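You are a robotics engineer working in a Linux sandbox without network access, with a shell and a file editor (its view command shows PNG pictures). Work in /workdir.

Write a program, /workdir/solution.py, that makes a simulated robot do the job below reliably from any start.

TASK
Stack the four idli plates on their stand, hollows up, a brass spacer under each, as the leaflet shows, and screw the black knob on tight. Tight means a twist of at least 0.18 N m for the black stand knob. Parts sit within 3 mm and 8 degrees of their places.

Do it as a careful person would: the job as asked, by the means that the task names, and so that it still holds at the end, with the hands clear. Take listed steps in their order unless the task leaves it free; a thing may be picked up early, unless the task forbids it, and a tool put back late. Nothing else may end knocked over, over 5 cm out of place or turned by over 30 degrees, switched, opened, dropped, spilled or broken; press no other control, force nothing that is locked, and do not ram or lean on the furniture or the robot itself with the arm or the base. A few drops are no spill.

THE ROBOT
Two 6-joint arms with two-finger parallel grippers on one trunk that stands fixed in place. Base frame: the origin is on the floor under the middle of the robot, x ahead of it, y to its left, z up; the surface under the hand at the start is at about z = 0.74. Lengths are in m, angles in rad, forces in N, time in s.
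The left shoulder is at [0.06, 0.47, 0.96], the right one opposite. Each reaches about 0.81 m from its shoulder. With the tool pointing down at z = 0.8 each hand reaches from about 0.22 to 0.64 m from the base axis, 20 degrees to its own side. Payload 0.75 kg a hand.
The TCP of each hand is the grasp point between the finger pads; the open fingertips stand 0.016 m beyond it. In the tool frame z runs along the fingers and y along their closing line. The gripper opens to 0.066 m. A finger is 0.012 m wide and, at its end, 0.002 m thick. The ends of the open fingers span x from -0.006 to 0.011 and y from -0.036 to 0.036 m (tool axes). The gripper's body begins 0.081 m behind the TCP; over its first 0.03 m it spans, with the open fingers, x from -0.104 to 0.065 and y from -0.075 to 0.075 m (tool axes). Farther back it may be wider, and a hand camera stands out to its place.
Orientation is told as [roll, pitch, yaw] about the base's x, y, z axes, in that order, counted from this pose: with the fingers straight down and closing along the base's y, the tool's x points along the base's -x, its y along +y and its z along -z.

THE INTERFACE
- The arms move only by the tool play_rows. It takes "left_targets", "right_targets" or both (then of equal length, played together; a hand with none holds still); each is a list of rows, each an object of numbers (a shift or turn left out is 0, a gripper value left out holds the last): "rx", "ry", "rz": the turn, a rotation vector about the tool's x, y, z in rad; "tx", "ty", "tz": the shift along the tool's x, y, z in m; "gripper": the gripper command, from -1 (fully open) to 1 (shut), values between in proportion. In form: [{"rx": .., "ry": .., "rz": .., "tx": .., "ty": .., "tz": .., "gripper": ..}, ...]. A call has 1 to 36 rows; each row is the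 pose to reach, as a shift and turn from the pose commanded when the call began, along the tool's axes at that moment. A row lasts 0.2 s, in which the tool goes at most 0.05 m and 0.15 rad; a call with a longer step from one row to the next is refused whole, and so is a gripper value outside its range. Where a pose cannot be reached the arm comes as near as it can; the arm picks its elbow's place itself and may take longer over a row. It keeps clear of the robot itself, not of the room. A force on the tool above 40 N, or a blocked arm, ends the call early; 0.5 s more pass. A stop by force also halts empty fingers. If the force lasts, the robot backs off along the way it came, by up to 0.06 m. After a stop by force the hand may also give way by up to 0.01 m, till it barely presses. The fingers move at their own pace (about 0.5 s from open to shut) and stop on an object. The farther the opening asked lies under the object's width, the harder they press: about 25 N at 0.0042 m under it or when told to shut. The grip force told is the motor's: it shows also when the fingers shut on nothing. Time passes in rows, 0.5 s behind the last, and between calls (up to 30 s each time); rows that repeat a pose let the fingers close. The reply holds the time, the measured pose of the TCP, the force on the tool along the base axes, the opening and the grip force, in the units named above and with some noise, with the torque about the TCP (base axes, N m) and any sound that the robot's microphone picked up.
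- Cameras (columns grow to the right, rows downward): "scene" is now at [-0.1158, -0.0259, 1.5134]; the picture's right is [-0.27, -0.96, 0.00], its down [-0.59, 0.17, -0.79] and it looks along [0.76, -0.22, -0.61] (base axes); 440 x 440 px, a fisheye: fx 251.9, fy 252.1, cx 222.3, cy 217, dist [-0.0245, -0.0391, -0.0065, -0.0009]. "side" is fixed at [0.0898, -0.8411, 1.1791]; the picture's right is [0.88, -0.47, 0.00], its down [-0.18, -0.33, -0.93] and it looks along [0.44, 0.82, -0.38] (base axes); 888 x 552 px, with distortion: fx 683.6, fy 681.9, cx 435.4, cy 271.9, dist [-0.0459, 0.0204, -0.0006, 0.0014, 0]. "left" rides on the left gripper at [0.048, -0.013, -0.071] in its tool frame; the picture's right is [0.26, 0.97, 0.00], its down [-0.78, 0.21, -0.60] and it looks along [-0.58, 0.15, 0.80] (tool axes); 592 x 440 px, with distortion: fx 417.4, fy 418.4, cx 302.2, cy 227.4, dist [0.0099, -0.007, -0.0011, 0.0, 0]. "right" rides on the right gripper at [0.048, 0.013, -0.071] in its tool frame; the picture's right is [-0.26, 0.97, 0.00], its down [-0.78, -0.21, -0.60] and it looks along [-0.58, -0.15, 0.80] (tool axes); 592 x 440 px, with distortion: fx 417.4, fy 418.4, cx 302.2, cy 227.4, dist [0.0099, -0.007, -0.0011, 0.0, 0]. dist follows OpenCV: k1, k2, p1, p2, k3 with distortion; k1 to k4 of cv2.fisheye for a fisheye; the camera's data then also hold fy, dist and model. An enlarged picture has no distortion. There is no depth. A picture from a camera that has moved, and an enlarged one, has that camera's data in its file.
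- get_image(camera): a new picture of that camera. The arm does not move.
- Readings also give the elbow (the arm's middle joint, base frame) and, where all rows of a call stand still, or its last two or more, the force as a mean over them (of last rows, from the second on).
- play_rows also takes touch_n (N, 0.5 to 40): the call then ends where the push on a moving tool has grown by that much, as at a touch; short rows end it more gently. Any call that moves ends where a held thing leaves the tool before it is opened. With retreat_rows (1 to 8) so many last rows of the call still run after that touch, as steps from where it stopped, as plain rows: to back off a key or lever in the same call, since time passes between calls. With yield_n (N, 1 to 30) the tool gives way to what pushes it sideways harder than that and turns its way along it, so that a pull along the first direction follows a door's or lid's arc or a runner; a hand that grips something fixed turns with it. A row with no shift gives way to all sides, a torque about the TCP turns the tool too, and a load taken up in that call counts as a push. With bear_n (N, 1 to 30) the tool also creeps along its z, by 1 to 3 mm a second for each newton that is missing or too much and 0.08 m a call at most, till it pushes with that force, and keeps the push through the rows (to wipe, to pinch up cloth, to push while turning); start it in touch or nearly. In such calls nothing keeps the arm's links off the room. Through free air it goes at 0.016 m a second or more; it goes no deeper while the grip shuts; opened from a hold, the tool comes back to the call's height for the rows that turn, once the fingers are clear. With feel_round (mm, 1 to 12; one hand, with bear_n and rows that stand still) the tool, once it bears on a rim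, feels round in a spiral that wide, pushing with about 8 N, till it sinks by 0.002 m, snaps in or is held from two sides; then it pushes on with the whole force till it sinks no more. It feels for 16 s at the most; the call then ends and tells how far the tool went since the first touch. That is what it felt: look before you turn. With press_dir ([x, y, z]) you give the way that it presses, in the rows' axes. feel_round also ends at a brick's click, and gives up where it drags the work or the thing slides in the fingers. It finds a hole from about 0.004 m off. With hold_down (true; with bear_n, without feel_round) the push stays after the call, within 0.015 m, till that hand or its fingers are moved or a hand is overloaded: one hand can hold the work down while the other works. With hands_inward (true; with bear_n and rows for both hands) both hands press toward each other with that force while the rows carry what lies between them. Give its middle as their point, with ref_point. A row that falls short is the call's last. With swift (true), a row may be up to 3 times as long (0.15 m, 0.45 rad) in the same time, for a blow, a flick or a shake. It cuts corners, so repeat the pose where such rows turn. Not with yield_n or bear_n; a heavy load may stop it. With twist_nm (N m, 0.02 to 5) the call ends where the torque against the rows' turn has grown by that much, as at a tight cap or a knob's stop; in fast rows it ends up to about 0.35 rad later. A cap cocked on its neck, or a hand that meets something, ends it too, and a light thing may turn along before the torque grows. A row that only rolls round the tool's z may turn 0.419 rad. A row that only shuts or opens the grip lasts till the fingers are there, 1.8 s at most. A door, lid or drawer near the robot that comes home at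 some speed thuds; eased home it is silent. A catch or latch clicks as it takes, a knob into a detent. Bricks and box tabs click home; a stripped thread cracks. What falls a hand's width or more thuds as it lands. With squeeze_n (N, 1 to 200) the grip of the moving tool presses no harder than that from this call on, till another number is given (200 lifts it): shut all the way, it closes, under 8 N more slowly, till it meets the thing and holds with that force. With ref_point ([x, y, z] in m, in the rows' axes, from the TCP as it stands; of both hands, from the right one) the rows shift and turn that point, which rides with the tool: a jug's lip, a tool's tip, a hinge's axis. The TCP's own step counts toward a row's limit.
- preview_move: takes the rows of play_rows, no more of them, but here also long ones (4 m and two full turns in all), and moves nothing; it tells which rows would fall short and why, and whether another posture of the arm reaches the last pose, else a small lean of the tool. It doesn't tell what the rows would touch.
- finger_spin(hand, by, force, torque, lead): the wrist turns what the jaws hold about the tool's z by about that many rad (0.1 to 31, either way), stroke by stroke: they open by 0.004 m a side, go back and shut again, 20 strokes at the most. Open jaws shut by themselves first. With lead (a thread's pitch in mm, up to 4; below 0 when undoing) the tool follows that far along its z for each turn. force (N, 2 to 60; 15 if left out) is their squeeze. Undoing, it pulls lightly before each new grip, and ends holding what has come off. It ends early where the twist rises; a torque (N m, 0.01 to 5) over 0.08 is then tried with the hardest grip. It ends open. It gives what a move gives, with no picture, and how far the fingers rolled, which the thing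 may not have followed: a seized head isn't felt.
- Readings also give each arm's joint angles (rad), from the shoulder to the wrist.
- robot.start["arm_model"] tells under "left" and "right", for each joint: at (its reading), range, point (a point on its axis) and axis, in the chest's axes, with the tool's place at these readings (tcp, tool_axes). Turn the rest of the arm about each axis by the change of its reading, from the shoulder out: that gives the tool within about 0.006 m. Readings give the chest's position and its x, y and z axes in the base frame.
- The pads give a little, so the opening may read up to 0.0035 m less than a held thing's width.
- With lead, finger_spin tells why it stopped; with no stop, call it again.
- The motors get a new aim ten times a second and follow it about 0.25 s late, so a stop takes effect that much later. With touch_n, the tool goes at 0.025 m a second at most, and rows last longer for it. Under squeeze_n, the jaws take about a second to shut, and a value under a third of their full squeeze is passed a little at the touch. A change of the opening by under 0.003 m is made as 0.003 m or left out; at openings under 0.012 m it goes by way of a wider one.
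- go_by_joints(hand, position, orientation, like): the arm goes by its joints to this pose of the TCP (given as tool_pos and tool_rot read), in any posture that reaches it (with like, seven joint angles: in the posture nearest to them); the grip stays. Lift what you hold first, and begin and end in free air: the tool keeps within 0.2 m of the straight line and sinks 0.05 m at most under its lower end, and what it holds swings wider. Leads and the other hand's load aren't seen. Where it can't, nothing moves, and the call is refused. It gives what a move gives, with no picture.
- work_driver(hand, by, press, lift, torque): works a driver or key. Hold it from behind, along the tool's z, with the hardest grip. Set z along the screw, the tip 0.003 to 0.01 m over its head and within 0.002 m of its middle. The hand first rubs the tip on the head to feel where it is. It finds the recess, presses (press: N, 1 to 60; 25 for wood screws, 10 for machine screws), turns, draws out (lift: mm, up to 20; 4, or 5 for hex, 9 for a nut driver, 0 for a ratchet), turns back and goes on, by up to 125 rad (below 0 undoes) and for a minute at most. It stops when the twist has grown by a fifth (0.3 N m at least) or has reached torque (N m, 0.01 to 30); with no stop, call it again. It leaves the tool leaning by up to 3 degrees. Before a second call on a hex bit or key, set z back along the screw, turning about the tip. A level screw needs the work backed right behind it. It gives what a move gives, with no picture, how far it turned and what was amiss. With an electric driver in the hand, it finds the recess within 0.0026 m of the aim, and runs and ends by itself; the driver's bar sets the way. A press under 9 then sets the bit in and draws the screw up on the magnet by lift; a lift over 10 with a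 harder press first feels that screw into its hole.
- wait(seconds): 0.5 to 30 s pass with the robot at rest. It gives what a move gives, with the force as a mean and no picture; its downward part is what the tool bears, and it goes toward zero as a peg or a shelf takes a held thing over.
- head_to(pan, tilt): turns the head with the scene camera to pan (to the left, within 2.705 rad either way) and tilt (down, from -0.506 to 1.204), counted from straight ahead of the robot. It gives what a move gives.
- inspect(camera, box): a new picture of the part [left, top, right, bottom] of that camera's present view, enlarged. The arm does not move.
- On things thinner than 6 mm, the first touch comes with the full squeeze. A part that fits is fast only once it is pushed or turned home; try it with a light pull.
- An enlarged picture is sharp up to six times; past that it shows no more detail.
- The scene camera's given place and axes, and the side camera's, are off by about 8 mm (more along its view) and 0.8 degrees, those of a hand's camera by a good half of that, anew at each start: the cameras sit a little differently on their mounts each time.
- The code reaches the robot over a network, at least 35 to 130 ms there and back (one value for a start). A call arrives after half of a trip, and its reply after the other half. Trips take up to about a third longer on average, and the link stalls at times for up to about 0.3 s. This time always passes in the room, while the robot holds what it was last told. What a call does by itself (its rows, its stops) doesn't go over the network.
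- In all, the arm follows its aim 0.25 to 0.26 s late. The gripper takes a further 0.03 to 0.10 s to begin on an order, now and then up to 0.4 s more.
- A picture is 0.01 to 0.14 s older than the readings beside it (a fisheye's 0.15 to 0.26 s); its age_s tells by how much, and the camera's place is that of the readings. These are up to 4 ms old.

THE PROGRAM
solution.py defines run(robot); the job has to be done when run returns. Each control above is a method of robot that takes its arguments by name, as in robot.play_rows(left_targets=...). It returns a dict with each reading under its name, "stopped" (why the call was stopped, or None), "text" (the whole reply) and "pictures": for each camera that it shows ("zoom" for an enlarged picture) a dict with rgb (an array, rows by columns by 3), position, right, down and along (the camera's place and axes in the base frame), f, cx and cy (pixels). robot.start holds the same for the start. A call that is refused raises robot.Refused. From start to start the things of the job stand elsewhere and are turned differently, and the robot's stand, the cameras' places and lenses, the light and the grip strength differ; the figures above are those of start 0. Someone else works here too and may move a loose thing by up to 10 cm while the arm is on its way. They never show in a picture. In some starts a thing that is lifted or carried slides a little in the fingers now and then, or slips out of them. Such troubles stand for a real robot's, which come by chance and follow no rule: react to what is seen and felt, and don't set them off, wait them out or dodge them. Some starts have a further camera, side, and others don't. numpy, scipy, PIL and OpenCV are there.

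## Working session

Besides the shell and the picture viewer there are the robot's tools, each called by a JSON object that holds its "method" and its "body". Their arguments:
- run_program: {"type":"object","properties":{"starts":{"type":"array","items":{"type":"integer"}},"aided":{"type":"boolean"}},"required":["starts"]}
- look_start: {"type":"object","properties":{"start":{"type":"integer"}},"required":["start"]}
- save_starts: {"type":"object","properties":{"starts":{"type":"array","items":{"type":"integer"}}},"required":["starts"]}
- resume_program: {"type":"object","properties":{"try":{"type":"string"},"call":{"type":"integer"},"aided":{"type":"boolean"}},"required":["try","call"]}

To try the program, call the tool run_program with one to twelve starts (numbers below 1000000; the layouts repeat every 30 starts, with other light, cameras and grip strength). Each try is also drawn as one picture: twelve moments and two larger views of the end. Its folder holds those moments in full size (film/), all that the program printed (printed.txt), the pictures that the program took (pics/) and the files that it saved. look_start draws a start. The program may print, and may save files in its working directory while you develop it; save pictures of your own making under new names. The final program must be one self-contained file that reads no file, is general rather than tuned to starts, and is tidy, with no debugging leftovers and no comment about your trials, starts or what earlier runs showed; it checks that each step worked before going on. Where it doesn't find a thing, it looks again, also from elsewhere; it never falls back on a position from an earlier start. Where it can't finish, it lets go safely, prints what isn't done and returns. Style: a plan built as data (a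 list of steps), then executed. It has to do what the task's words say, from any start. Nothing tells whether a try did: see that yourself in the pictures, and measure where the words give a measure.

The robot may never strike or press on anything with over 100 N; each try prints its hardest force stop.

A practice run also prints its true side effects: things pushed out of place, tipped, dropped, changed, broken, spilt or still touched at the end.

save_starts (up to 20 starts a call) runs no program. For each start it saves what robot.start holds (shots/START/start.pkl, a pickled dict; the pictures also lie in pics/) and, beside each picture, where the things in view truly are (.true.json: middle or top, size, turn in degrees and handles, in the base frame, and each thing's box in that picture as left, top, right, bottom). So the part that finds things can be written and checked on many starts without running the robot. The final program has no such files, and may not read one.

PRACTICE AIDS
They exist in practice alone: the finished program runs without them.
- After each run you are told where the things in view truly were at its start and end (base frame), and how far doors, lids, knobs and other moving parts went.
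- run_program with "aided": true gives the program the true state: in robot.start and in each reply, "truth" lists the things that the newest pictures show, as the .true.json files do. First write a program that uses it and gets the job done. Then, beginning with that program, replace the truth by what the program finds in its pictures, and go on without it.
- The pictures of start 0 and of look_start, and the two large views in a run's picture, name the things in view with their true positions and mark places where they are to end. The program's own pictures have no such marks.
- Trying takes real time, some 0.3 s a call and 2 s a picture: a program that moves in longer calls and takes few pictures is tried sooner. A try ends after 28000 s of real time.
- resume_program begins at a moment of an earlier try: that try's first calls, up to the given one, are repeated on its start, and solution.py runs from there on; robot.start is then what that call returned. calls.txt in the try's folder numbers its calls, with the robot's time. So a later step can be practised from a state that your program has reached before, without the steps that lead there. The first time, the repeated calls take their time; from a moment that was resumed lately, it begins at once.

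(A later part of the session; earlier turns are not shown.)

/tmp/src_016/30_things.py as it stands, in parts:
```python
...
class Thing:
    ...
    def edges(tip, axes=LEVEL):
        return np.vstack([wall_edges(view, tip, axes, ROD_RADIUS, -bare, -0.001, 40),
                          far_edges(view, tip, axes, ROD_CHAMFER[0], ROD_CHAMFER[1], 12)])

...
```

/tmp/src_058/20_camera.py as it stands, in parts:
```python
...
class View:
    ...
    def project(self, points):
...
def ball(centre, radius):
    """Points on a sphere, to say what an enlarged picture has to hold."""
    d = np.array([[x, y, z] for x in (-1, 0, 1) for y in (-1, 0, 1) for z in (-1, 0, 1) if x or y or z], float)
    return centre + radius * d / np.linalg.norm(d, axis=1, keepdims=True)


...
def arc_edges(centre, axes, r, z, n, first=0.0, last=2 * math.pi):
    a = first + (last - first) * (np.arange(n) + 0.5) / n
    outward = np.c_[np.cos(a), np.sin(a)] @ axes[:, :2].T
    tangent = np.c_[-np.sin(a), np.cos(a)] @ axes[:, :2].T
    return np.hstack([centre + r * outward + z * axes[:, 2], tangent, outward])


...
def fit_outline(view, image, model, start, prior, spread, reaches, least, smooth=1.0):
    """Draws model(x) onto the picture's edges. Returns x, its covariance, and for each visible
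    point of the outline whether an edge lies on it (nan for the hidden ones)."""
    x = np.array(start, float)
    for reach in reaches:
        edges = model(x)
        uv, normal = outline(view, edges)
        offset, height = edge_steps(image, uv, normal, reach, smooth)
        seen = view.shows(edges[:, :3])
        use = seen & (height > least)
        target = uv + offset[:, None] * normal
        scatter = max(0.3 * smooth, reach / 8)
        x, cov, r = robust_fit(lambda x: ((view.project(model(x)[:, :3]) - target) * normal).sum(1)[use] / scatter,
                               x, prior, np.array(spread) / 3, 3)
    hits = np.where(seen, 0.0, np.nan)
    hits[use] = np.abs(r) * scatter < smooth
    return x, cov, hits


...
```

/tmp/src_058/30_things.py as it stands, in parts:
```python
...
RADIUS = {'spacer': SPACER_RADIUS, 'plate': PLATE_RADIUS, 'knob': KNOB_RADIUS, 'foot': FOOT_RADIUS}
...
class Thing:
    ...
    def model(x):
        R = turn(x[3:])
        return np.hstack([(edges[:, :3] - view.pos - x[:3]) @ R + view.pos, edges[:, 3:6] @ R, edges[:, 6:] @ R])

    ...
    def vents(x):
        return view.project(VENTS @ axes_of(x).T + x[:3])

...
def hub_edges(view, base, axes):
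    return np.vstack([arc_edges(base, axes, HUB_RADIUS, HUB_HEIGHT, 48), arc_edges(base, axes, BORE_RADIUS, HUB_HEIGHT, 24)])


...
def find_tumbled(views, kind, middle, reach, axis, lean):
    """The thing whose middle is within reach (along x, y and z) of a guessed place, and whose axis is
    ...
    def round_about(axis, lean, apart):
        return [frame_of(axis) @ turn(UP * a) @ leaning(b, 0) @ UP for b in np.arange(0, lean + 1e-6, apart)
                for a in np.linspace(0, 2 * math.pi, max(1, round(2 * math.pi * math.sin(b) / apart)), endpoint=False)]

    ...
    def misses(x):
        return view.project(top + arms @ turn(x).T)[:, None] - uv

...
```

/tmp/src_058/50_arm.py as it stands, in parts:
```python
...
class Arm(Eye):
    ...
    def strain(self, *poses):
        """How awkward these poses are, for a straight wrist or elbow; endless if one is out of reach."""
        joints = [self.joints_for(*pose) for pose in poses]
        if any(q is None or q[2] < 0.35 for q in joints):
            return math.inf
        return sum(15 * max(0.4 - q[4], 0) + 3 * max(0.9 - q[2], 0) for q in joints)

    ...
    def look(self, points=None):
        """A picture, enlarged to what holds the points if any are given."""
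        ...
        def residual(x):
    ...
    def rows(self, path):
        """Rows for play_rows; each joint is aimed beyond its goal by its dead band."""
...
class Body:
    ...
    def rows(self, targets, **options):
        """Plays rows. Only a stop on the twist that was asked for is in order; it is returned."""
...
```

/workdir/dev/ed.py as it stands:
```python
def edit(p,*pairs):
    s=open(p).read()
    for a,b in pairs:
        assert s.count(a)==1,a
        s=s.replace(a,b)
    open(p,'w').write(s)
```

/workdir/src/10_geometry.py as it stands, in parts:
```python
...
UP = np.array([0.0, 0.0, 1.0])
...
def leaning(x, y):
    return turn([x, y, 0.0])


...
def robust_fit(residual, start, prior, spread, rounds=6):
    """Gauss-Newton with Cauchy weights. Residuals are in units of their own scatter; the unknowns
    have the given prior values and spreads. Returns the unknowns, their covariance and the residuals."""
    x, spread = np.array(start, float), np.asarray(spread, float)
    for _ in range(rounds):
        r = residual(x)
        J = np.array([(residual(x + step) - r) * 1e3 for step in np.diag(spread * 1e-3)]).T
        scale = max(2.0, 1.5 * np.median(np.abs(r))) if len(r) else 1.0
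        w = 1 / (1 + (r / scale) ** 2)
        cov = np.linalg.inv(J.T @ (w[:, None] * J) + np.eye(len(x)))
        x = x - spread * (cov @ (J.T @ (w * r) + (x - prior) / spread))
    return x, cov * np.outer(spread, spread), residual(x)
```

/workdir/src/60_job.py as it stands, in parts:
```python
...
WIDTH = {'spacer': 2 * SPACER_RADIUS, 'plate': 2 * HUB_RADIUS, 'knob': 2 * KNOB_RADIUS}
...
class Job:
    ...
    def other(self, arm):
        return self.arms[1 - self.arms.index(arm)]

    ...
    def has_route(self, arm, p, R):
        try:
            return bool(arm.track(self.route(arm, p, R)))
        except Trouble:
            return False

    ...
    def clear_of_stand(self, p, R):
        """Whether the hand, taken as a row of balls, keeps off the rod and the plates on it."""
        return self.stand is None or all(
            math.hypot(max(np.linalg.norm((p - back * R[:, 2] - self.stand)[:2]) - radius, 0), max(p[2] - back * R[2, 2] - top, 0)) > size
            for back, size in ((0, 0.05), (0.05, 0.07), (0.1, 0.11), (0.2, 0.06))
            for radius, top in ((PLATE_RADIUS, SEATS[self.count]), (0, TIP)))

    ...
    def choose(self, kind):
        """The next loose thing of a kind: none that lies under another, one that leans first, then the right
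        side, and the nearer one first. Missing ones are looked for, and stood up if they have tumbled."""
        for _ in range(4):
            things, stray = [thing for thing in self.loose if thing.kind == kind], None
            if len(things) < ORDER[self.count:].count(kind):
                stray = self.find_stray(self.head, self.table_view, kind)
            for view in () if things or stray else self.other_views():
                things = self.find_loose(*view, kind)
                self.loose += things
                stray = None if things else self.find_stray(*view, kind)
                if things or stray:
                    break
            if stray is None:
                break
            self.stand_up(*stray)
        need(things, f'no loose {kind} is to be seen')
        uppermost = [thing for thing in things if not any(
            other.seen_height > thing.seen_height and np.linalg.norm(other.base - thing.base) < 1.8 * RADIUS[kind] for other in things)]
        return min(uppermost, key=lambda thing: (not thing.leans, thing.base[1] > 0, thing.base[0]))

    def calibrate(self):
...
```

```bash
cd /workdir; grep -n "cov\b\|robust_fit(\|fit_outline(" src/*.py | cut -c1-190; awk 'length>128 {print FILENAME":"FNR": "$0}' src/*.py | grep -v "log(" | cut -c1-200
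```

```text
src/10_geometry.py:78:def robust_fit(residual, start, prior, spread, rounds=6):
src/10_geometry.py:87:        cov = np.linalg.inv(J.T @ (w[:, None] * J) + np.eye(len(x)))
src/10_geometry.py:88:        x = x - spread * (cov @ (J.T @ (w * r) + (x - prior) / spread))
src/10_geometry.py:89:    return x, cov * np.outer(spread, spread), residual(x)
src/20_camera.py:180:def fit_outline(view, image, model, start, prior, spread, reaches, least, smooth=1.0):
src/20_camera.py:192:        x, cov, r = robust_fit(lambda x: ((view.project(model(x)[:, :3]) - target) * normal).sum(1)[use] / scatter,
src/20_camera.py:196:    return x, cov, hits
src/30_things.py:87:    x, _, hits = fit_outline(view, view.grey, model, start, np.zeros(6), [0.006] * 3 + [0.006] * 3, (10, 5, 3, 2), 0.2)
src/30_things.py:130:            x, _, _ = robust_fit(lambda x: (vents(x)[holes] - seen).ravel() / 0.12, x, prior,
src/30_things.py:193:    x, cov, hits = fit_outline(view, image, lambda x: edges(view, x[:3], leaning(*x[3:]) @ axes), np.r_[start, 0, 0],
src/30_things.py:300:        x, _, r = robust_fit(lambda x: misses(x)[holes, D.argmin(1)[holes]].ravel() / 0.4, x, hub.axis * (x @ hub.axis),
src/50_arm.py:160:        x, _, r = robust_fit(residual, np.r_[self.offsets, self.mount], prior, spread, 7)
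src/55_head.py:44:        x, _, r = robust_fit(residual, np.zeros(8), np.zeros(8), [0.008] * 3 + [0.014] * 3 + [0.02] * 2, 8)
src/30_things.py:212:     return np.vstack([hub_edges(view, end.base, end.axes)[::2], arc_edges(thing.base, thing.axes, PLATE_RADIUS, PLATE_FACE, 30)])
src/30_things.py:234:         found = [max((best(middle, way, shifts, 0.6 * step) for way in round_about(axis, min(lean, apart), apart)), key=lambda f: f[0])
src/30_things.py:263:     edges += [line_edges(tip + TIP_RADIUS * side, tip + ROD_RADIUS * side - CHAMFER * UP, side, 4) for side in (ways[0], -ways[0])]
src/30_things.py:295:     turns = [hub.axes @ [a, b, c] for a in (-0.015, 0, 0.015) for b in (-0.015, 0, 0.015) for c in np.arange(-reach, reach, 0.008)]
src/50_arm.py:262:         return angle, self.body.rows({self.side + '_targets': [{'rz': -angle * (n + 1) / count} for n in range(count)]}, **options)
src/60_job.py:108:             math.hypot(max(np.linalg.norm((p - back * R[:, 2] - self.stand)[:2]) - radius, 0), max(p[2] - back * R[2, 2] - top, 0)) > size
src/60_job.py:188:             other.seen_height > thing.seen_height and np.linalg.norm(other.base - thing.base) < 1.8 * RADIUS[kind] for other in things)]
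src/60_job.py:417:         arm.go(*self.route(arm, thing.at(GRIP_HEIGHT[thing.kind]) + 0.03 * way - R @ point, R), opening=WIDTH[thing.kind] + 0.014)
src/60_job.py:658:             guesses.append(find_tumbled([eye.look(ball(centre, RADIUS[kind] + 0.025))], kind, centre, [0.012, 0.012, 0], *TUMBLES[kind]))
src/60_job.py:711:                 if arm.strain((p, R), (p + 0.05 * UP, R)) < 1 and self.clear_of_stand(p, R) and self.has_route(arm, p + 0.03 * UP, R):
src/60_job.py:793:         propped = [thing for thing in self.loose if thing.leans and np.linalg.norm(thing.base - self.stand) < 2 * PLATE_RADIUS + 0.01]
```

```bash
cd /workdir; sed -n 78,81p src/10_geometry.py; sed -n 180,183p src/20_camera.py; python3 - <<'E'
import sys; sys.path.insert(0,'dev')
from ed import edit
edit('src/10_geometry.py',
('Returns the unknowns, their covariance and the residuals.','Returns the unknowns and the residuals.'),
('''        cov = np.linalg.inv(J.T @ (w[:, None] * J) + np.eye(len(x)))
        x = x - spread * (cov @ (J.T @ (w * r) + (x - prior) / spread))
    return x, cov * np.outer(spread, spread), residual(x)
''','''        x = x - spread * np.linalg.solve(J.T @ (w[:, None] * J) + np.eye(len(x)), J.T @ (w * r) + (x - prior) / spread)
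    return x, residual(x)
'''))
edit('src/20_camera.py',
('''Returns x, its covariance, and for each visible
    point of the outline whether an edge lies on it (nan for the hidden ones).''','''Returns x, and for each visible point of the
    outline whether an edge lies on it (nan for the hidden ones).'''),
('''        x, cov, r = robust_fit(lambda x: ((view.project(model(x)[:, :3]) - target) * normal).sum(1)[use] / scatter,
                               x, prior''','''        x, r = robust_fit(lambda x: ((view.project(model(x)[:, :3]) - target) * normal).sum(1)[use] / scatter,
                          x, prior'''),
('return x, cov, hits','return x, hits'))
edit('src/30_things.py',
('x, _, hits = fit_outline(view, view.grey, model, start, np.zeros(6), [0.006] * 3 + [0.006] * 3,','x, hits = fit_outline(view, view.grey, model, start, np.zeros(6), [0.006] * 6,'),
('''            x, _, _ = robust_fit(lambda x: (vents(x)[holes] - seen).ravel() / 0.12, x, prior,
                                 [0.03] * 3 + [0.06, 0.06, 0.5], 4)
''','''            x, _ = robust_fit(lambda x: (vents(x)[holes] - seen).ravel() / 0.12, x, prior, [0.03] * 3 + [0.06, 0.06, 0.5], 4)
'''),
('''    x, cov, hits = fit_outline(view, image, lambda x: edges(view, x[:3], leaning(*x[3:]) @ axes), np.r_[start, 0, 0],
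                               np.r_[near, 0, 0], np.r_[np.maximum(reach, 2e-4), lean, lean],
                               (2 * blur + 2, blur + 2, 3, 2), least)
''','''    x, hits = fit_outline(view, image, lambda x: edges(view, x[:3], leaning(*x[3:]) @ axes), np.r_[start, 0, 0],
                          np.r_[near, 0, 0], np.r_[np.maximum(reach, 2e-4), lean, lean], (2 * blur + 2, blur + 2, 3, 2), least)
'''),
('''        x, _, r = robust_fit(lambda x: misses(x)[holes, D.argmin(1)[holes]].ravel() / 0.4, x, hub.axis * (x @ hub.axis),
                             [0.008, 0.008, 0.008], 3)
''','''        x, r = robust_fit(lambda x: misses(x)[holes, D.argmin(1)[holes]].ravel() / 0.4, x, hub.axis * (x @ hub.axis),
                          [0.008] * 3, 3)
'''),
('''    return np.vstack([hub_edges(view, end.base, end.axes)[::2], arc_edges(thing.base''','''    return np.vstack([hub_edges(view, end.base, end.axes)[::2],
                      arc_edges(thing.base'''),
('''for way in round_about(axis, min(lean, apart), apart)), key=lambda f: f[0])
''','''for way in round_about(axis, min(lean, apart), apart)),
                     key=lambda f: f[0])
'''),
('''CHAMFER * UP, side, 4) for side in (ways[0], -ways[0])]''','''CHAMFER * UP, side, 4)
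              for side in (ways[0], -ways[0])]'''),
('''for b in (-0.015, 0, 0.015) for c in np.arange''','''for b in (-0.015, 0, 0.015)
             for c in np.arange'''))
edit('src/50_arm.py',('x, _, r = robust_fit','x, r = robust_fit'),
('''        return angle, self.body.rows({self.side + '_targets': [{'rz': -angle * (n + 1) / count} for n in range(count)]}, **options)
''','''        rows = [{'rz': -angle * (n + 1) / count} for n in range(count)]
        return angle, self.body.rows({self.side + '_targets': rows}, **options)
'''))
edit('src/55_head.py',('x, _, r = robust_fit','x, r = robust_fit'))
edit('src/60_job.py',
('''- radius, 0), max(p[2] - back * R[2, 2] - top, 0)) > size''','''- radius, 0),
                       max(p[2] - back * R[2, 2] - top, 0)) > size'''),
('''        uppermost = [thing for thing in things if not any(
            other.seen_height > thing.seen_height and np.linalg.norm(other.base - thing.base) < 1.8 * RADIUS[kind] for other in things)]
''','''        uppermost = [thing for thing in things
                     if all(other.seen_height <= thing.seen_height for other in things
                            if np.linalg.norm(other.base - thing.base) < 1.8 * RADIUS[kind])]
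'''),
('''+ 0.03 * way - R @ point, R), opening=WIDTH[thing.kind] + 0.014)''','''+ 0.03 * way - R @ point, R),
               opening=WIDTH[thing.kind] + 0.014)'''),
('''            guesses.append(find_tumbled([eye.look(ball(centre, RADIUS[kind] + 0.025))], kind, centre,''','''            view = eye.look(ball(centre, RADIUS[kind] + 0.025))
            guesses.append(find_tumbled([view], kind, centre,'''),
('''                if arm.strain((p, R), (p + 0.05 * UP, R)) < 1 and self.clear_of_stand(p, R) and self.has_route(arm, p + 0.03 * UP, R):''',
'''                if (arm.strain((p, R), (p + 0.05 * UP, R)) < 1 and self.clear_of_stand(p, R)
                        and self.has_route(arm, p + 0.03 * UP, R)):'''),
('''        propped = [thing for thing in self.loose if thing.leans and np''','''        propped = [thing for thing in self.loose
                   if thing.leans and np'''))
E
python3 dev/final.py; grep -n "robust_fit(\|fit_outline(" solution.py | cut -c1-60; python3 -c "import solution"; tail -45 solution.py
```

```text
def robust_fit(residual, start, prior, spread, rounds=6):
    """Gauss-Newton with Cauchy weights. Residuals are in units of their own scatter; the unknowns
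    have the given prior values and spreads. Returns the unknowns, their covariance and the residuals."""
    x, spread = np.array(start, float), np.asarray(spread, float)
def fit_outline(view, image, model, start, prior, spread, reaches, least, smooth=1.0):
    """Draws model(x) onto the picture's edges. Returns x, its covariance, and for each visible
    point of the outline whether an edge lies on it (nan for the hidden ones)."""
    x = np.array(start, float)
1938 lines
78:def robust_fit(residual, start, prior, spread, rounds=6):
270:def fit_outline(view, image, model, start, prior, spread
282:        x, r = robust_fit(lambda x: ((view.project(model
399:    x, hits = fit_outline(view, view.grey, model, start,
442:            x, _ = robust_fit(lambda x: (vents(x)[holes]
504:    x, hits = fit_outline(view, image, lambda x: edges(v
614:        x, r = robust_fit(lambda x: misses(x)[holes, D.a
900:        x, r = robust_fit(residual, np.r_[self.offsets, 
1114:        x, r = robust_fit(residual, np.zeros(8), np.zer
    def recover(self):
        self.withdraw()
        if not self.calibrated:
            self.pan = -0.15 if self.pan > 0 else self.pan + 0.15
        self.survey()
        if self.calibrated and self.count < len(ORDER):
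            self.take_stock()
            self.bring_stand()
            self.stagger()


PLAN = ([('find the parts', Job.survey),
         ('calibrate the arms and cameras', Job.calibrate),
         ('find the parts exactly', Job.survey),
         ('bring the stand within reach', Job.bring_stand)]
        + [step for n in (1, 2, 3, 4) for step in ((f'put spacer {n} on the rod', Job.stack, 2 * n - 1),
                                                   (f'put plate {n} on the rod', Job.stack, 2 * n),
                                                   (f'stagger plate {n}', Job.stagger))]
        + [('set the knob on the rod', Job.stack, len(ORDER)),
           ('screw the knob tight', Job.tighten),
           ('take the hands clear', Job.park)])
ATTEMPTS = 7


def carry_out(job, text, action, *arguments):
    """Does one step of the plan, starting it afresh after trouble. Returns whether it worked."""
    for attempt in range(ATTEMPTS):
        try:
            if attempt:
                job.recover()
            action(job, *arguments)
            return True
        except (Trouble, ArithmeticError, LookupError, ValueError, cv2.error) as trouble:
            print(f'Trouble in the step "{text}": {trouble}')
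    return False


def run(robot):
    job = Job(robot)
    for number, step in enumerate(PLAN):
        if not carry_out(job, *step):
            carry_out(job, 'let go', Job.withdraw)
            print('Not done: ' + '; '.join(text for text, *_ in PLAN[number:]))
            return
    print('Done.')
```

{"method": "run_program", "body": {"starts": [103,104,105,106,107,108,109,120,121,122]}}

```text
start 103: the program ran to its end; ended at 761 s after 678 calls; force stops 0; side effects: none; picture: runs/060_start103/film.png
truly, at the start (base frame, m): idli stand foot middle [0.393, -0.025, 0.83], turned -77.0 degrees; brass spacer middle [0.284, 0.205, 0.751], turned -98.0 degrees; idli plate middle [0.343, 0.335, 0.755], turned -98.0 degrees; brass spacer middle [0.295, -0.225, 0.751], turned -90.0 degrees; idli plate middle [0.334, -0.362, 0.755], turned -65.0 degrees; brass spacer middle [0.344, 0.196, 0.751], turned -98.0 degrees; idli plate middle [0.505, 0.239, 0.755], turned -48.0 degrees; brass spacer middle [0.355, -0.225, 0.751], turned -90.0 degrees; idli plate middle [0.508, -0.29, 0.755], turned -15.0 degrees; black stand knob middle [0.489, -0.493, 0.754], turned -85.0 degrees; orange drying tray middle [0.42, -0.32, 0.746], turned -90.0 degrees; green drying tray middle [0.422, 0.281, 0.746], turned -98.0 degrees
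truly, at the end (base frame, m): idli stand foot middle [0.368, -0.044, 0.83], turned 67.0 degrees; brass spacer middle [0.368, -0.043, 0.839], turned 87.0 degrees; idli plate middle [0.367, -0.044, 0.858], turned 54.0 degrees; brass spacer middle [0.368, -0.044, 0.763], turned 112.0 degrees; idli plate middle [0.368, -0.044, 0.782], turned 175.0 degrees; brass spacer middle [0.368, -0.044, 0.877], turned 63.0 degrees; idli plate middle [0.368, -0.044, 0.896], turned 115.0 degrees; brass spacer middle [0.367, -0.044, 0.801], turned 108.0 degrees; idli plate middle [0.367, -0.044, 0.82], turned 115.0 degrees; black stand knob middle [0.368, -0.044, 0.922], turned -175.0 degrees; orange drying tray middle [0.42, -0.32, 0.746], turned -90.0 degrees; green drying tray middle [0.422, 0.281, 0.746], turned -98.0 degrees; yellow napkin middle [0.611, -0.61, 0.746], its own corners [[0.536, -0.608, 0.741], [0.434, -0.704, 0.742], [0.621, -0.548, 0.742], [0.805, -0.543, 0.749]], 54% lying open
Trouble in the step "put spacer 1 on the rod": the stand has been moved
Trouble in the step "put spacer 4 on the rod": stopped in row 5 (left hand): the held thing left the tool; the commanded pose is now the measured one
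The knob is tight: the wrist read 0.40 N m.
Done.

start 104: the program ran to its end; ended at 602 s after 546 calls; force stops 0; side effects: none; picture: runs/060_start104/film.png
truly, at the start (base frame, m): idli stand foot middle [0.419, -0.101, 0.83], turned -77.0 degrees; brass spacer middle [0.326, 0.17, 0.751], turned -92.0 degrees; idli plate middle [0.369, 0.306, 0.755], turned -92.0 degrees; brass spacer middle [0.342, -0.276, 0.751], turned -92.0 degrees; idli plate middle [0.376, -0.415, 0.755], turned -67.0 degrees; brass spacer middle [0.386, 0.168, 0.751], turned -92.0 degrees; idli plate middle [0.541, 0.229, 0.755], turned -42.0 degrees; brass spacer middle [0.402, -0.279, 0.751], turned -92.0 degrees; idli plate middle [0.552, -0.35, 0.755], turned -17.0 degrees; black stand knob middle [0.514, -0.476, 0.758], turned -92.0 degrees; green drying tray middle [0.454, 0.261, 0.746], turned -92.0 degrees; orange drying tray middle [0.463, -0.376, 0.746], turned -92.0 degrees
truly, at the end (base frame, m): idli stand foot middle [0.365, -0.055, 0.83], turned 151.0 degrees; brass spacer middle [0.365, -0.054, 0.839], turned 163.0 degrees; idli plate middle [0.364, -0.054, 0.858], turned 121.0 degrees; brass spacer middle [0.365, -0.055, 0.763], turned 116.0 degrees; idli plate middle [0.365, -0.055, 0.782], turned -118.0 degrees; idli plate middle [0.365, -0.054, 0.896], turned -180.0 degrees; idli plate middle [0.365, -0.055, 0.82], turned -57.0 degrees; black stand knob middle [0.365, -0.055, 0.922], turned -101.0 degrees; orange drying tray middle [0.463, -0.376, 0.746], turned -92.0 degrees; green drying tray middle [0.454, 0.261, 0.746], turned -92.0 degrees
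Trouble in the step "put spacer 2 on the rod": the spacer is not before the fingers
The knob is tight: the wrist read 0.39 N m.
Done.

start 105: the program ran to its end; ended at 666 s after 603 calls; force stops 0; side effects: none; picture: runs/060_start105/film.png
truly, at the start (base frame, m): idli stand foot middle [0.447, 0.125, 0.83], turned 61.0 degrees; brass spacer middle [0.279, 0.312, 0.751], turned -93.0 degrees; idli plate middle [0.327, 0.447, 0.755], turned -93.0 degrees; brass spacer middle [0.287, -0.127, 0.751], turned -86.0 degrees; idli plate middle [0.335, -0.261, 0.755], turned -61.0 degrees; brass spacer middle [0.339, 0.309, 0.751], turned -93.0 degrees; idli plate middle [0.496, 0.364, 0.755], turned -43.0 degrees; brass spacer middle [0.321, -0.109, 0.751], turned 39.0 degrees; idli plate middle [0.504, -0.178, 0.755], turned -11.0 degrees; black stand knob middle [0.479, -0.308, 0.758], turned -86.0 degrees; green drying tray middle [0.41, 0.399, 0.746], turned -93.0 degrees; orange drying tray middle [0.418, -0.214, 0.746], turned -86.0 degrees
truly, at the end (base frame, m): idli stand foot middle [0.328, 0.021, 0.83], turned -153.0 degrees; brass spacer middle [0.328, 0.021, 0.839], turned -24.0 degrees; idli plate middle [0.328, 0.021, 0.858], turned 40.0 degrees; brass spacer middle [0.329, 0.022, 0.763], turned 116.0 degrees; idli plate middle [0.328, 0.022, 0.782], turned 161.0 degrees; brass spacer middle [0.328, 0.021, 0.877], turned 70.0 degrees; idli plate middle [0.328, 0.021, 0.896], turned 100.0 degrees; brass spacer middle [0.329, 0.022, 0.801], turned 153.0 degrees; idli plate middle [0.329, 0.021, 0.82], turned -140.0 degrees; black stand knob middle [0.328, 0.021, 0.922], turned 169.0 degrees; green drying tray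 middle [0.41, 0.399, 0.746], turned -93.0 degrees; orange drying tray middle [0.418, -0.214, 0.746], turned -86.0 degrees; yellow napkin middle [0.611, -0.51, 0.746], its own corners [[0.536, -0.508, 0.741], [0.434, -0.604, 0.742], [0.621, -0.448, 0.742], [0.805, -0.443, 0.749]], 54% lying open
Trouble in the step "put spacer 3 on the rod": the spacer is not before the fingers
The knob is tight: the wrist read 0.39 N m.
Done.

start 106: the program ran to its end; ended at 608 s after 553 calls; force stops 0; side effects: none; picture: runs/060_start106/film.png
truly, at the start (base frame, m): idli stand foot middle [0.489, 0.042, 0.83], turned -9.0 degrees; brass spacer middle [0.281, 0.218, 0.751], turned -93.0 degrees; idli plate middle [0.327, 0.353, 0.755], turned -93.0 degrees; brass spacer middle [0.295, -0.225, 0.751], turned -90.0 degrees; idli plate middle [0.334, -0.362, 0.755], turned -65.0 degrees; brass spacer middle [0.341, 0.215, 0.751], turned -93.0 degrees; idli plate middle [0.497, 0.272, 0.755], turned -43.0 degrees; brass spacer middle [0.355, -0.225, 0.751], turned -90.0 degrees; idli plate middle [0.508, -0.29, 0.755], turned -15.0 degrees; black stand knob middle [0.475, -0.418, 0.758], turned -90.0 degrees; green drying tray middle [0.411, 0.306, 0.746], turned -93.0 degrees; orange drying tray middle [0.42, -0.32, 0.746], turned -90.0 degrees; idli stand leaflet middle [0.729, -0.036, 0.873], turned -91.0 degrees
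truly, at the end (base frame, m): idli stand foot middle [0.373, -0.056, 0.83], turned -48.0 degrees; brass spacer middle [0.373, -0.057, 0.839], turned -92.0 degrees; idli plate middle [0.373, -0.056, 0.858], turned 98.0 degrees; brass spacer middle [0.373, -0.056, 0.763], turned -72.0 degrees; idli plate middle [0.373, -0.057, 0.782], turned -23.0 degrees; brass spacer middle [0.373, -0.056, 0.877], turned -110.0 degrees; idli plate middle [0.373, -0.056, 0.896], turned -84.0 degrees; brass spacer middle [0.373, -0.056, 0.801], turned -66.0 degrees; idli plate middle [0.374, -0.056, 0.82], turned -83.0 degrees; black stand knob middle [0.373, -0.056, 0.922], turned -23.0 degrees; orange drying tray middle [0.42, -0.32, 0.746], turned -90.0 degrees; green drying tray middle [0.411, 0.306, 0.746], turned -93.0 degrees; yellow napkin middle [0.611, -0.61, 0.746], its own corners [[0.536, -0.608, 0.741], [0.434, -0.704, 0.742], [0.621, -0.548, 0.742], [0.805, -0.543, 0.749]], 54% lying open
The knob is tight: the wrist read 0.40 N m.
Done.

start 107: the program ran to its end; ended at 620 s after 558 calls; force stops 0; side effects: none; picture: runs/060_start107/film.png
truly, at the start (base frame, m): idli stand foot middle [0.462, 0.01, 0.83], turned 36.0 degrees; brass spacer middle [0.33, 0.191, 0.751], turned -90.0 degrees; idli plate middle [0.369, 0.328, 0.755], turned -90.0 degrees; brass spacer middle [0.345, -0.175, 0.751], turned -90.0 degrees; idli plate middle [0.384, -0.312, 0.755], turned -65.0 degrees; brass spacer middle [0.39, 0.191, 0.751], turned -90.0 degrees; idli plate middle [0.543, 0.256, 0.755], turned -40.0 degrees; brass spacer middle [0.405, -0.175, 0.751], turned -90.0 degrees; idli plate middle [0.558, -0.24, 0.755], turned -15.0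 degrees; black stand knob middle [0.525, -0.368, 0.758], turned -90.0 degrees; green drying tray middle [0.455, 0.286, 0.746], turned -90.0 degrees; orange drying tray middle [0.47, -0.27, 0.746], turned -90.0 degrees
truly, at the end (base frame, m): idli stand foot middle [0.336, -0.045, 0.83], turned -34.0 degrees; brass spacer middle [0.336, -0.045, 0.839], turned -134.0 degrees; idli plate middle [0.336, -0.045, 0.858], turned 57.0 degrees; brass spacer middle [0.337, -0.045, 0.763], turned -109.0 degrees; idli plate middle [0.336, -0.045, 0.782], turned -65.0 degrees; brass spacer middle [0.336, -0.045, 0.877], turned -141.0 degrees; idli plate middle [0.336, -0.045, 0.896], turned -126.0 degrees; brass spacer middle [0.336, -0.045, 0.801], turned -115.0 degrees; idli plate middle [0.336, -0.045, 0.82], turned -5.0 degrees; black stand knob middle [0.336, -0.045, 0.922], turned -53.0 degrees; green drying tray middle [0.455, 0.286, 0.746], turned -90.0 degrees; orange drying tray middle [0.47, -0.27, 0.746], turned -90.0 degrees
The knob is tight: the wrist read 0.40 N m.
Done.

start 108: the program ran to its end; ended at 649 s after 581 calls; force stops 0; side effects: none; picture: runs/060_start108/film.png
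truly, at the start (base frame, m): idli stand foot middle [0.534, 0.015, 0.83], turned -57.0 degrees; brass spacer middle [0.33, 0.244, 0.751], turned -89.0 degrees; idli plate middle [0.367, 0.381, 0.755], turned -89.0 degrees; brass spacer middle [0.344, -0.164, 0.751], turned 31.0 degrees; idli plate middle [0.384, -0.312, 0.755], turned -65.0 degrees; brass spacer middle [0.39, 0.245, 0.751], turned -89.0 degrees; idli plate middle [0.542, 0.312, 0.755], turned -39.0 degrees; brass spacer middle [0.389, -0.178, 0.751], turned -15.0 degrees; idli plate middle [0.558, -0.24, 0.755], turned -15.0 degrees; black stand knob middle [0.529, -0.429, 0.754], turned 11.0 degrees; green drying tray middle [0.454, 0.341, 0.746], turned -89.0 degrees; orange drying tray middle [0.47, -0.27, 0.746], turned -90.0 degrees
truly, at the end (base frame, m): idli stand foot middle [0.343, -0.04, 0.83], turned 63.0 degrees; brass spacer middle [0.343, -0.039, 0.839], turned 54.0 degrees; idli plate middle [0.342, -0.04, 0.858], turned -122.0 degrees; brass spacer middle [0.342, -0.04, 0.763], turned -167.0 degrees; idli plate middle [0.342, -0.04, 0.782], turned 119.0 degrees; brass spacer middle [0.343, -0.04, 0.877], turned 35.0 degrees; idli plate middle [0.343, -0.04, 0.896], turned 57.0 degrees; brass spacer middle [0.342, -0.041, 0.801], turned 150.0 degrees; idli plate middle [0.342, -0.04, 0.82], turned 178.0 degrees; black stand knob middle [0.343, -0.04, 0.922], turned -118.0 degrees; green drying tray middle [0.454, 0.341, 0.746], turned -89.0 degrees; orange drying tray middle [0.47, -0.27, 0.746], turned -90.0 degrees
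The knob is tight: the wrist read 0.38 N m.
Done.

start 109: the program ran to its end; ended at 650 s after 536 calls; force stops 0; side effects: none; picture: runs/060_start109/film.png
truly, at the start (base frame, m): idli stand foot middle [0.549, 0.01, 0.83], turned 74.0 degrees; brass spacer middle [0.331, 0.21, 0.751], turned -91.0 degrees; idli plate middle [0.372, 0.346, 0.755], turned -91.0 degrees; brass spacer middle [0.338, -0.158, 0.751], turned -88.0 degrees; idli plate middle [0.383, -0.294, 0.755], turned -63.0 degrees; brass spacer middle [0.391, 0.209, 0.751], turned -91.0 degrees; idli plate middle [0.545, 0.272, 0.755], turned -41.0 degrees; brass spacer middle [0.383, -0.159, 0.751], turned 48.0 degrees; idli plate middle [0.554, -0.214, 0.755], turned -13.0 degrees; black stand knob middle [0.526, -0.344, 0.758], turned -88.0 degrees; green drying tray middle [0.457, 0.303, 0.746], turned -91.0 degrees; orange drying tray middle [0.467, -0.248, 0.746], turned -88.0 degrees
truly, at the end (base frame, m): idli stand foot middle [0.331, -0.029, 0.83], turned -69.0 degrees; brass spacer middle [0.331, -0.029, 0.839], turned 157.0 degrees; idli plate middle [0.331, -0.029, 0.858], turned -20.0 degrees; brass spacer middle [0.331, -0.028, 0.763], turned 176.0 degrees; idli plate middle [0.331, -0.029, 0.782], turned -139.0 degrees; brass spacer middle [0.331, -0.029, 0.877], turned 61.0 degrees; idli plate middle [0.331, -0.029, 0.896], turned 160.0 degrees; brass spacer middle [0.331, -0.028, 0.801], turned -44.0 degrees; idli plate middle [0.331, -0.028, 0.82], turned -80.0 degrees; black stand knob middle [0.331, -0.029, 0.922], turned -123.0 degrees; green drying tray middle [0.457, 0.303, 0.746], turned -91.0 degrees; orange drying tray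 middle [0.467, -0.248, 0.746], turned -88.0 degrees
The knob is tight: the wrist read 0.36 N m.
Done.

start 120: the program ran to its end; ended at 655 s after 565 calls; force stops 0; side effects: none; picture: runs/060_start120/film.png
truly, at the start (base frame, m): idli stand foot middle [0.461, 0.003, 0.83], turned 43.0 degrees; brass spacer middle [0.402, 0.193, 0.751], turned -91.0 degrees; idli plate middle [0.443, 0.329, 0.755], turned -91.0 degrees; brass spacer middle [0.39, -0.234, 0.751], turned -92.0 degrees; idli plate middle [0.423, -0.372, 0.755], turned -67.0 degrees; brass spacer middle [0.462, 0.192, 0.751], turned -91.0 degrees; idli plate middle [0.636, 0.313, 0.755], turned -178.0 degrees; brass spacer middle [0.436, -0.224, 0.751], turned 87.0 degrees; idli plate middle [0.6, -0.308, 0.755], turned -17.0 degrees; black stand knob middle [0.575, -0.446, 0.758], turned 173.0 degrees; green drying tray middle [0.528, 0.286, 0.746], turned -91.0 degrees; orange drying tray middle [0.511, -0.334, 0.746], turned -92.0 degrees
truly, at the end (base frame, m): idli stand foot middle [0.364, -0.055, 0.83], turned -100.0 degrees; brass spacer middle [0.364, -0.055, 0.839], turned 137.0 degrees; idli plate middle [0.365, -0.055, 0.858], turned 106.0 degrees; brass spacer middle [0.364, -0.055, 0.763], turned -178.0 degrees; idli plate middle [0.364, -0.055, 0.782], turned -134.0 degrees; brass spacer middle [0.365, -0.055, 0.877], turned 132.0 degrees; idli plate middle [0.364, -0.055, 0.896], turned 46.0 degrees; brass spacer middle [0.364, -0.054, 0.801], turned -9.0 degrees; idli plate middle [0.364, -0.055, 0.82], turned -73.0 degrees; black stand knob middle [0.364, -0.055, 0.922], turned 146.0 degrees; orange drying tray middle [0.511, -0.334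, 0.746], turned -92.0 degrees; green drying tray middle [0.528, 0.286, 0.746], turned -91.0 degrees
The knob is tight: the wrist read 0.35 N m.
Done.

start 121: the program ran to its end; ended at 385 s after 429 calls; force stops 0; side effects: none; picture: runs/060_start121/film.png
truly, at the start (base frame, m): idli stand foot middle [0.356, 0.02, 0.83], turned 163.0 degrees; brass spacer middle [0.301, 0.22, 0.751], turned -84.0 degrees; idli plate middle [0.327, 0.36, 0.755], turned -84.0 degrees; brass spacer middle [0.295, -0.225, 0.751], turned -90.0 degrees; idli plate middle [0.334, -0.362, 0.755], turned -65.0 degrees; brass spacer middle [0.361, 0.226, 0.751], turned -84.0 degrees; idli plate middle [0.507, 0.306, 0.755], turned -34.0 degrees; brass spacer middle [0.332, -0.22, 0.751], turned 58.0 degrees; idli plate middle [0.508, -0.29, 0.755], turned -15.0 degrees; black stand knob middle [0.489, -0.478, 0.754], turned -61.0 degrees; green drying tray middle [0.416, 0.327, 0.746], turned -84.0 degrees; orange drying tray middle [0.42, -0.32, 0.746], turned -90.0 degrees; idli stand leaflet middle [0.73, -0.02, 0.873], turned -90.0 degrees
truly, at the end (base frame, m): idli stand foot middle [0.334, -0.025, 0.83], turned 164.0 degrees; brass spacer middle [0.301, 0.22, 0.751], turned -84.0 degrees; idli plate middle [0.327, 0.36, 0.755], turned -84.0 degrees; brass spacer middle [0.266, -0.221, 0.751], turned -90.0 degrees; idli plate middle [0.334, -0.362, 0.755], turned -65.0 degrees; brass spacer middle [0.361, 0.226, 0.751], turned -84.0 degrees; idli plate middle [0.507, 0.306, 0.755], turned -34.0 degrees; brass spacer middle [0.332, -0.22, 0.751], turned 58.0 degrees; idli plate middle [0.508, -0.29, 0.755], turned -15.0 degrees;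 black stand knob middle [0.489, -0.478, 0.754], turned -61.0 degrees; green drying tray middle [0.416, 0.327, 0.746], turned -84.0 degrees; orange drying tray middle [0.42, -0.32, 0.746], turned -90.0 degrees; yellow napkin middle [0.611, -0.61, 0.746], its own corners [[0.536, -0.608, 0.741], [0.434, -0.704, 0.742], [0.621, -0.548, 0.742], [0.805, -0.543, 0.749]], 54% lying open
Trouble in the step "put spacer 1 on the rod": the fingers did not close on the spacer
Trouble in the step "put spacer 1 on the rod": the fingers do not get to the spacer
Trouble in the step "put spacer 1 on the rod": the fingers do not get to the spacer
Trouble in the step "put spacer 1 on the rod": the fingers do not get to the spacer
Trouble in the step "put spacer 1 on the rod": the fingers do not get to the spacer
Trouble in the step "put spacer 1 on the rod": the fingers do not get to the spacer
Trouble in the step "put spacer 1 on the rod": the fingers do not get to the spacer
Not done: put spacer 1 on the rod; put plate 1 on the rod; stagger plate 1; put spacer 2 on the rod; put plate 2 on the rod; stagger plate 2; put spacer 3 on the rod; put plate 3 on the rod; stagger plate 3; put spacer 4 on the rod; put plate 4 on the rod; stagger plate 4; set the knob on the rod; screw the knob tight; take the hands clear

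start 122: the program ran to its end; ended at 711 s after 643 calls; force stops 0; side effects: none; picture: runs/060_start122/film.png
truly, at the start (base frame, m): idli stand foot middle [0.358, 0.027, 0.83], turned 172.0 degrees; brass spacer middle [0.282, 0.197, 0.751], turned -91.0 degrees; idli plate middle [0.324, 0.334, 0.755], turned -91.0 degrees; brass spacer middle [0.374, -0.217, 0.751], turned -22.0 degrees; idli plate middle [0.332, -0.351, 0.755], turned -64.0 degrees; brass spacer middle [0.342, 0.196, 0.751], turned -91.0 degrees; idli plate middle [0.513, 0.252, 0.755], turned -5.0 degrees; brass spacer middle [0.332, -0.218, 0.751], turned -33.0 degrees; idli plate middle [0.505, -0.275, 0.755], turned -14.0 degrees; black stand knob middle [0.475, -0.403, 0.758], turned -89.0 degrees; orange drying tray middle [0.417, -0.307, 0.746], turned -89.0 degrees; green drying tray middle [0.409, 0.29, 0.746], turned -91.0 degrees; idli stand leaflet middle [0.732, -0.093, 0.873], turned -91.0 degrees
truly, at the end (base frame, m): idli stand foot middle [0.322, -0.021, 0.83], turned 14.0 degrees; brass spacer middle [0.322, -0.02, 0.839], turned 152.0 degrees; idli plate middle [0.322, -0.02, 0.858], turned 104.0 degrees; brass spacer middle [0.322, -0.02, 0.801], turned -110.0 degrees; idli plate middle [0.322, -0.021, 0.782], turned -135.0 degrees; brass spacer middle [0.322, -0.02, 0.877], turned 145.0 degrees; idli plate middle [0.322, -0.02, 0.896], turned 164.0 degrees; brass spacer middle [0.321, -0.021, 0.763], turned -127.0 degrees; idli plate middle [0.322, -0.021, 0.82], turned 165.0 degrees; black stand knob middle [0.322, -0.021, 0.922], turned -121.0 degrees; orange drying tray middle [0.417, -0.307, 0.746], turned -89.0 degrees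; green drying tray middle [0.409, 0.29, 0.746], turned -91.0 degrees; yellow napkin middle [0.611, -0.61, 0.746], its own corners [[0.536, -0.608, 0.741], [0.434, -0.704, 0.742], [0.621, -0.548, 0.742], [0.805, -0.543, 0.749]], 54% lying open
Trouble in the step "put spacer 1 on the rod": the stand has been moved
The knob is tight: the wrist read 0.35 N m.
Done.
```

```bash
cd /workdir; cp solution.py /tmp/solution_060.py; ls runs/060_start121 runs/060_start121/pics | head -20; ls runs/060_start121/pics | wc -l; sed -n 60,135p runs/060_start121/calls.txt | tr '\n' ';' | cut -c1-2500; ls runs/060_start121/pics | grep -v json | sed -n 25,70p | tr '\n' ' '
```

```text
runs/060_start121:
calls.txt
film
film.png
pics
printed.txt
solution.py

runs/060_start121/pics:
000_left.json
000_left.png
000_right.json
000_right.png
000_scene.json
000_scene.png
000_side.json
000_side.png
003_scene.json
003_scene.png
004_scene.json
350
60 44.6 s play_rows;61 45.5 s play_rows;62 46.3 s play_rows;63 47.1 s play_rows;64 48.0 s play_rows;65 49.5 s play_rows;66 51.1 s play_rows;67 53.4 s play_rows;68 56.1 s play_rows;69 57.3 s play_rows;70 58.8 s play_rows;71 61.0 s play_rows;72 61.2 s inspect;73 64.1 s play_rows;74 66.8 s play_rows;75 67.0 s inspect;76 69.2 s play_rows;77 69.3 s inspect;78 71.8 s play_rows;79 72.0 s inspect;80 75.6 s play_rows;81 75.7 s inspect;82 79.0 s play_rows;83 79.2 s inspect;84 80.4 s play_rows;85 81.7 s play_rows;86 82.5 s play_rows;87 83.4 s play_rows;88 84.2 s play_rows;89 85.2 s play_rows;90 86.7 s play_rows;91 87.9 s play_rows;92 89.5 s play_rows;93 92.8 s play_rows;94 93.8 s play_rows;95 95.0 s head_to;96 95.1 s get_image;97 95.3 s get_image;98 95.5 s inspect;99 95.6 s inspect;100 95.9 s inspect;101 96.6 s inspect;102 96.9 s inspect;103 97.1 s inspect;104 97.3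 s inspect;105 97.5 s inspect;106 97.9 s inspect;107 98.1 s inspect;108 98.3 s inspect;109 98.5 s inspect;110 98.8 s inspect;111 101.4 s play_rows;112 101.6 s inspect;113 103.8 s play_rows;114 103.9 s inspect;115 106.4 s play_rows;116 106.6 s inspect;117 110.2 s play_rows;118 110.3 s inspect;119 113.7 s play_rows;120 113.8 s inspect;121 114.7 s play_rows;122 115.6 s play_rows;123 116.4 s play_rows;124 117.3 s play_rows;125 118.2 s play_rows;126 119.0 s play_rows;127 119.9 s play_rows;128 120.8 s play_rows;129 121.6 s play_rows;130 122.5 s play_rows;131 123.4 s play_rows;132 124.2 s play_rows;133 125.1 s play_rows;134 125.9 s play_rows;135 126.8 s play_rows;
028_right.png 030_left.png 031_right.png 033_left.png 034_right.png 037_left.png 038_right.png 042_scene.png 043_scene.png 044_zoom.png 045_zoom.png 046_zoom.png 047_zoom.png 048_zoom.png 049_zoom.png 050_zoom.png 051_zoom.png 052_zoom.png 053_zoom.png 054_zoom.png 055_zoom.png 056_zoom.png 059_zoom.png 061_zoom.png 063_zoom.png 080_zoom.png 085_zoom.png 087_zoom.png 090_zoom.png 092_zoom.png 095_zoom.png 111_scene.png 112_scene.png 113_zoom.png 114_zoom.png 115_zoom.png 116_zoom.png 117_zoom.png 118_zoom.png 119_zoom.png 120_zoom.png 121_zoom.png 122_zoom.png 123_zoom.png 124_zoom.png 125_zoom.png 
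```

View /workdir/runs/060_start121/film.png

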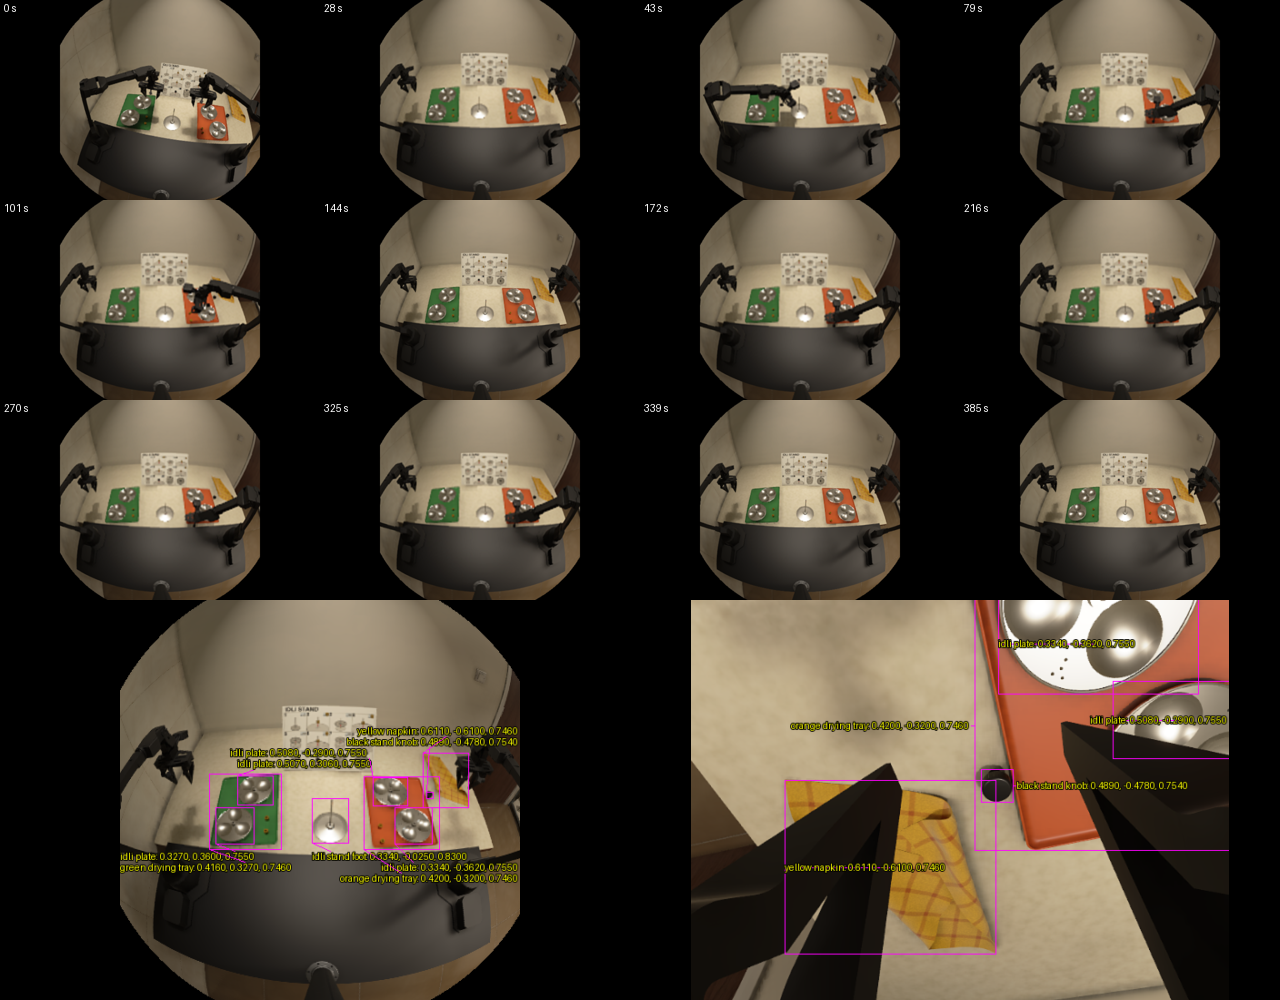

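```bash
cd /workdir; ls runs/060_start121/pics | grep -v json | sed -n 70,100p | tr '\n' ' '; python3 - <<'E'
import cv2,numpy as np,glob,json
d='runs/060_start121/pics/'
names=sorted(f for f in glob.glob(d+'*.png') if 91<=int(f.split('/')[-1][:3])<=96 or 128<=int(f.split('/')[-1][:3])<=141)
ims=[]
for f in names[:8]:
    im=cv2.resize(cv2.imread(f),(400,297)); cv2.putText(im,f.split('/')[-1],(5,20),0,0.6,(0,255,0),2); ims.append(im)
while len(ims)%4: ims.append(np.zeros_like(ims[0]))
cv2.imwrite('/tmp/v.png',np.vstack([np.hstack(ims[i:i+4]) for i in range(0,len(ims),4)]))
E
```

```text
125_zoom.png 128_zoom.png 130_zoom.png 132_zoom.png 135_zoom.png 137_zoom.png 173_scene.png 174_scene.png 175_zoom.png 176_zoom.png 177_zoom.png 178_zoom.png 179_zoom.png 180_zoom.png 181_zoom.png 182_zoom.png 183_zoom.png 184_zoom.png 185_zoom.png 186_zoom.png 187_zoom.png 189_zoom.png 192_zoom.png 194_zoom.png 196_zoom.png 199_zoom.png 234_scene.png 235_scene.png 236_zoom.png 237_zoom.png 238_zoom.png 
```

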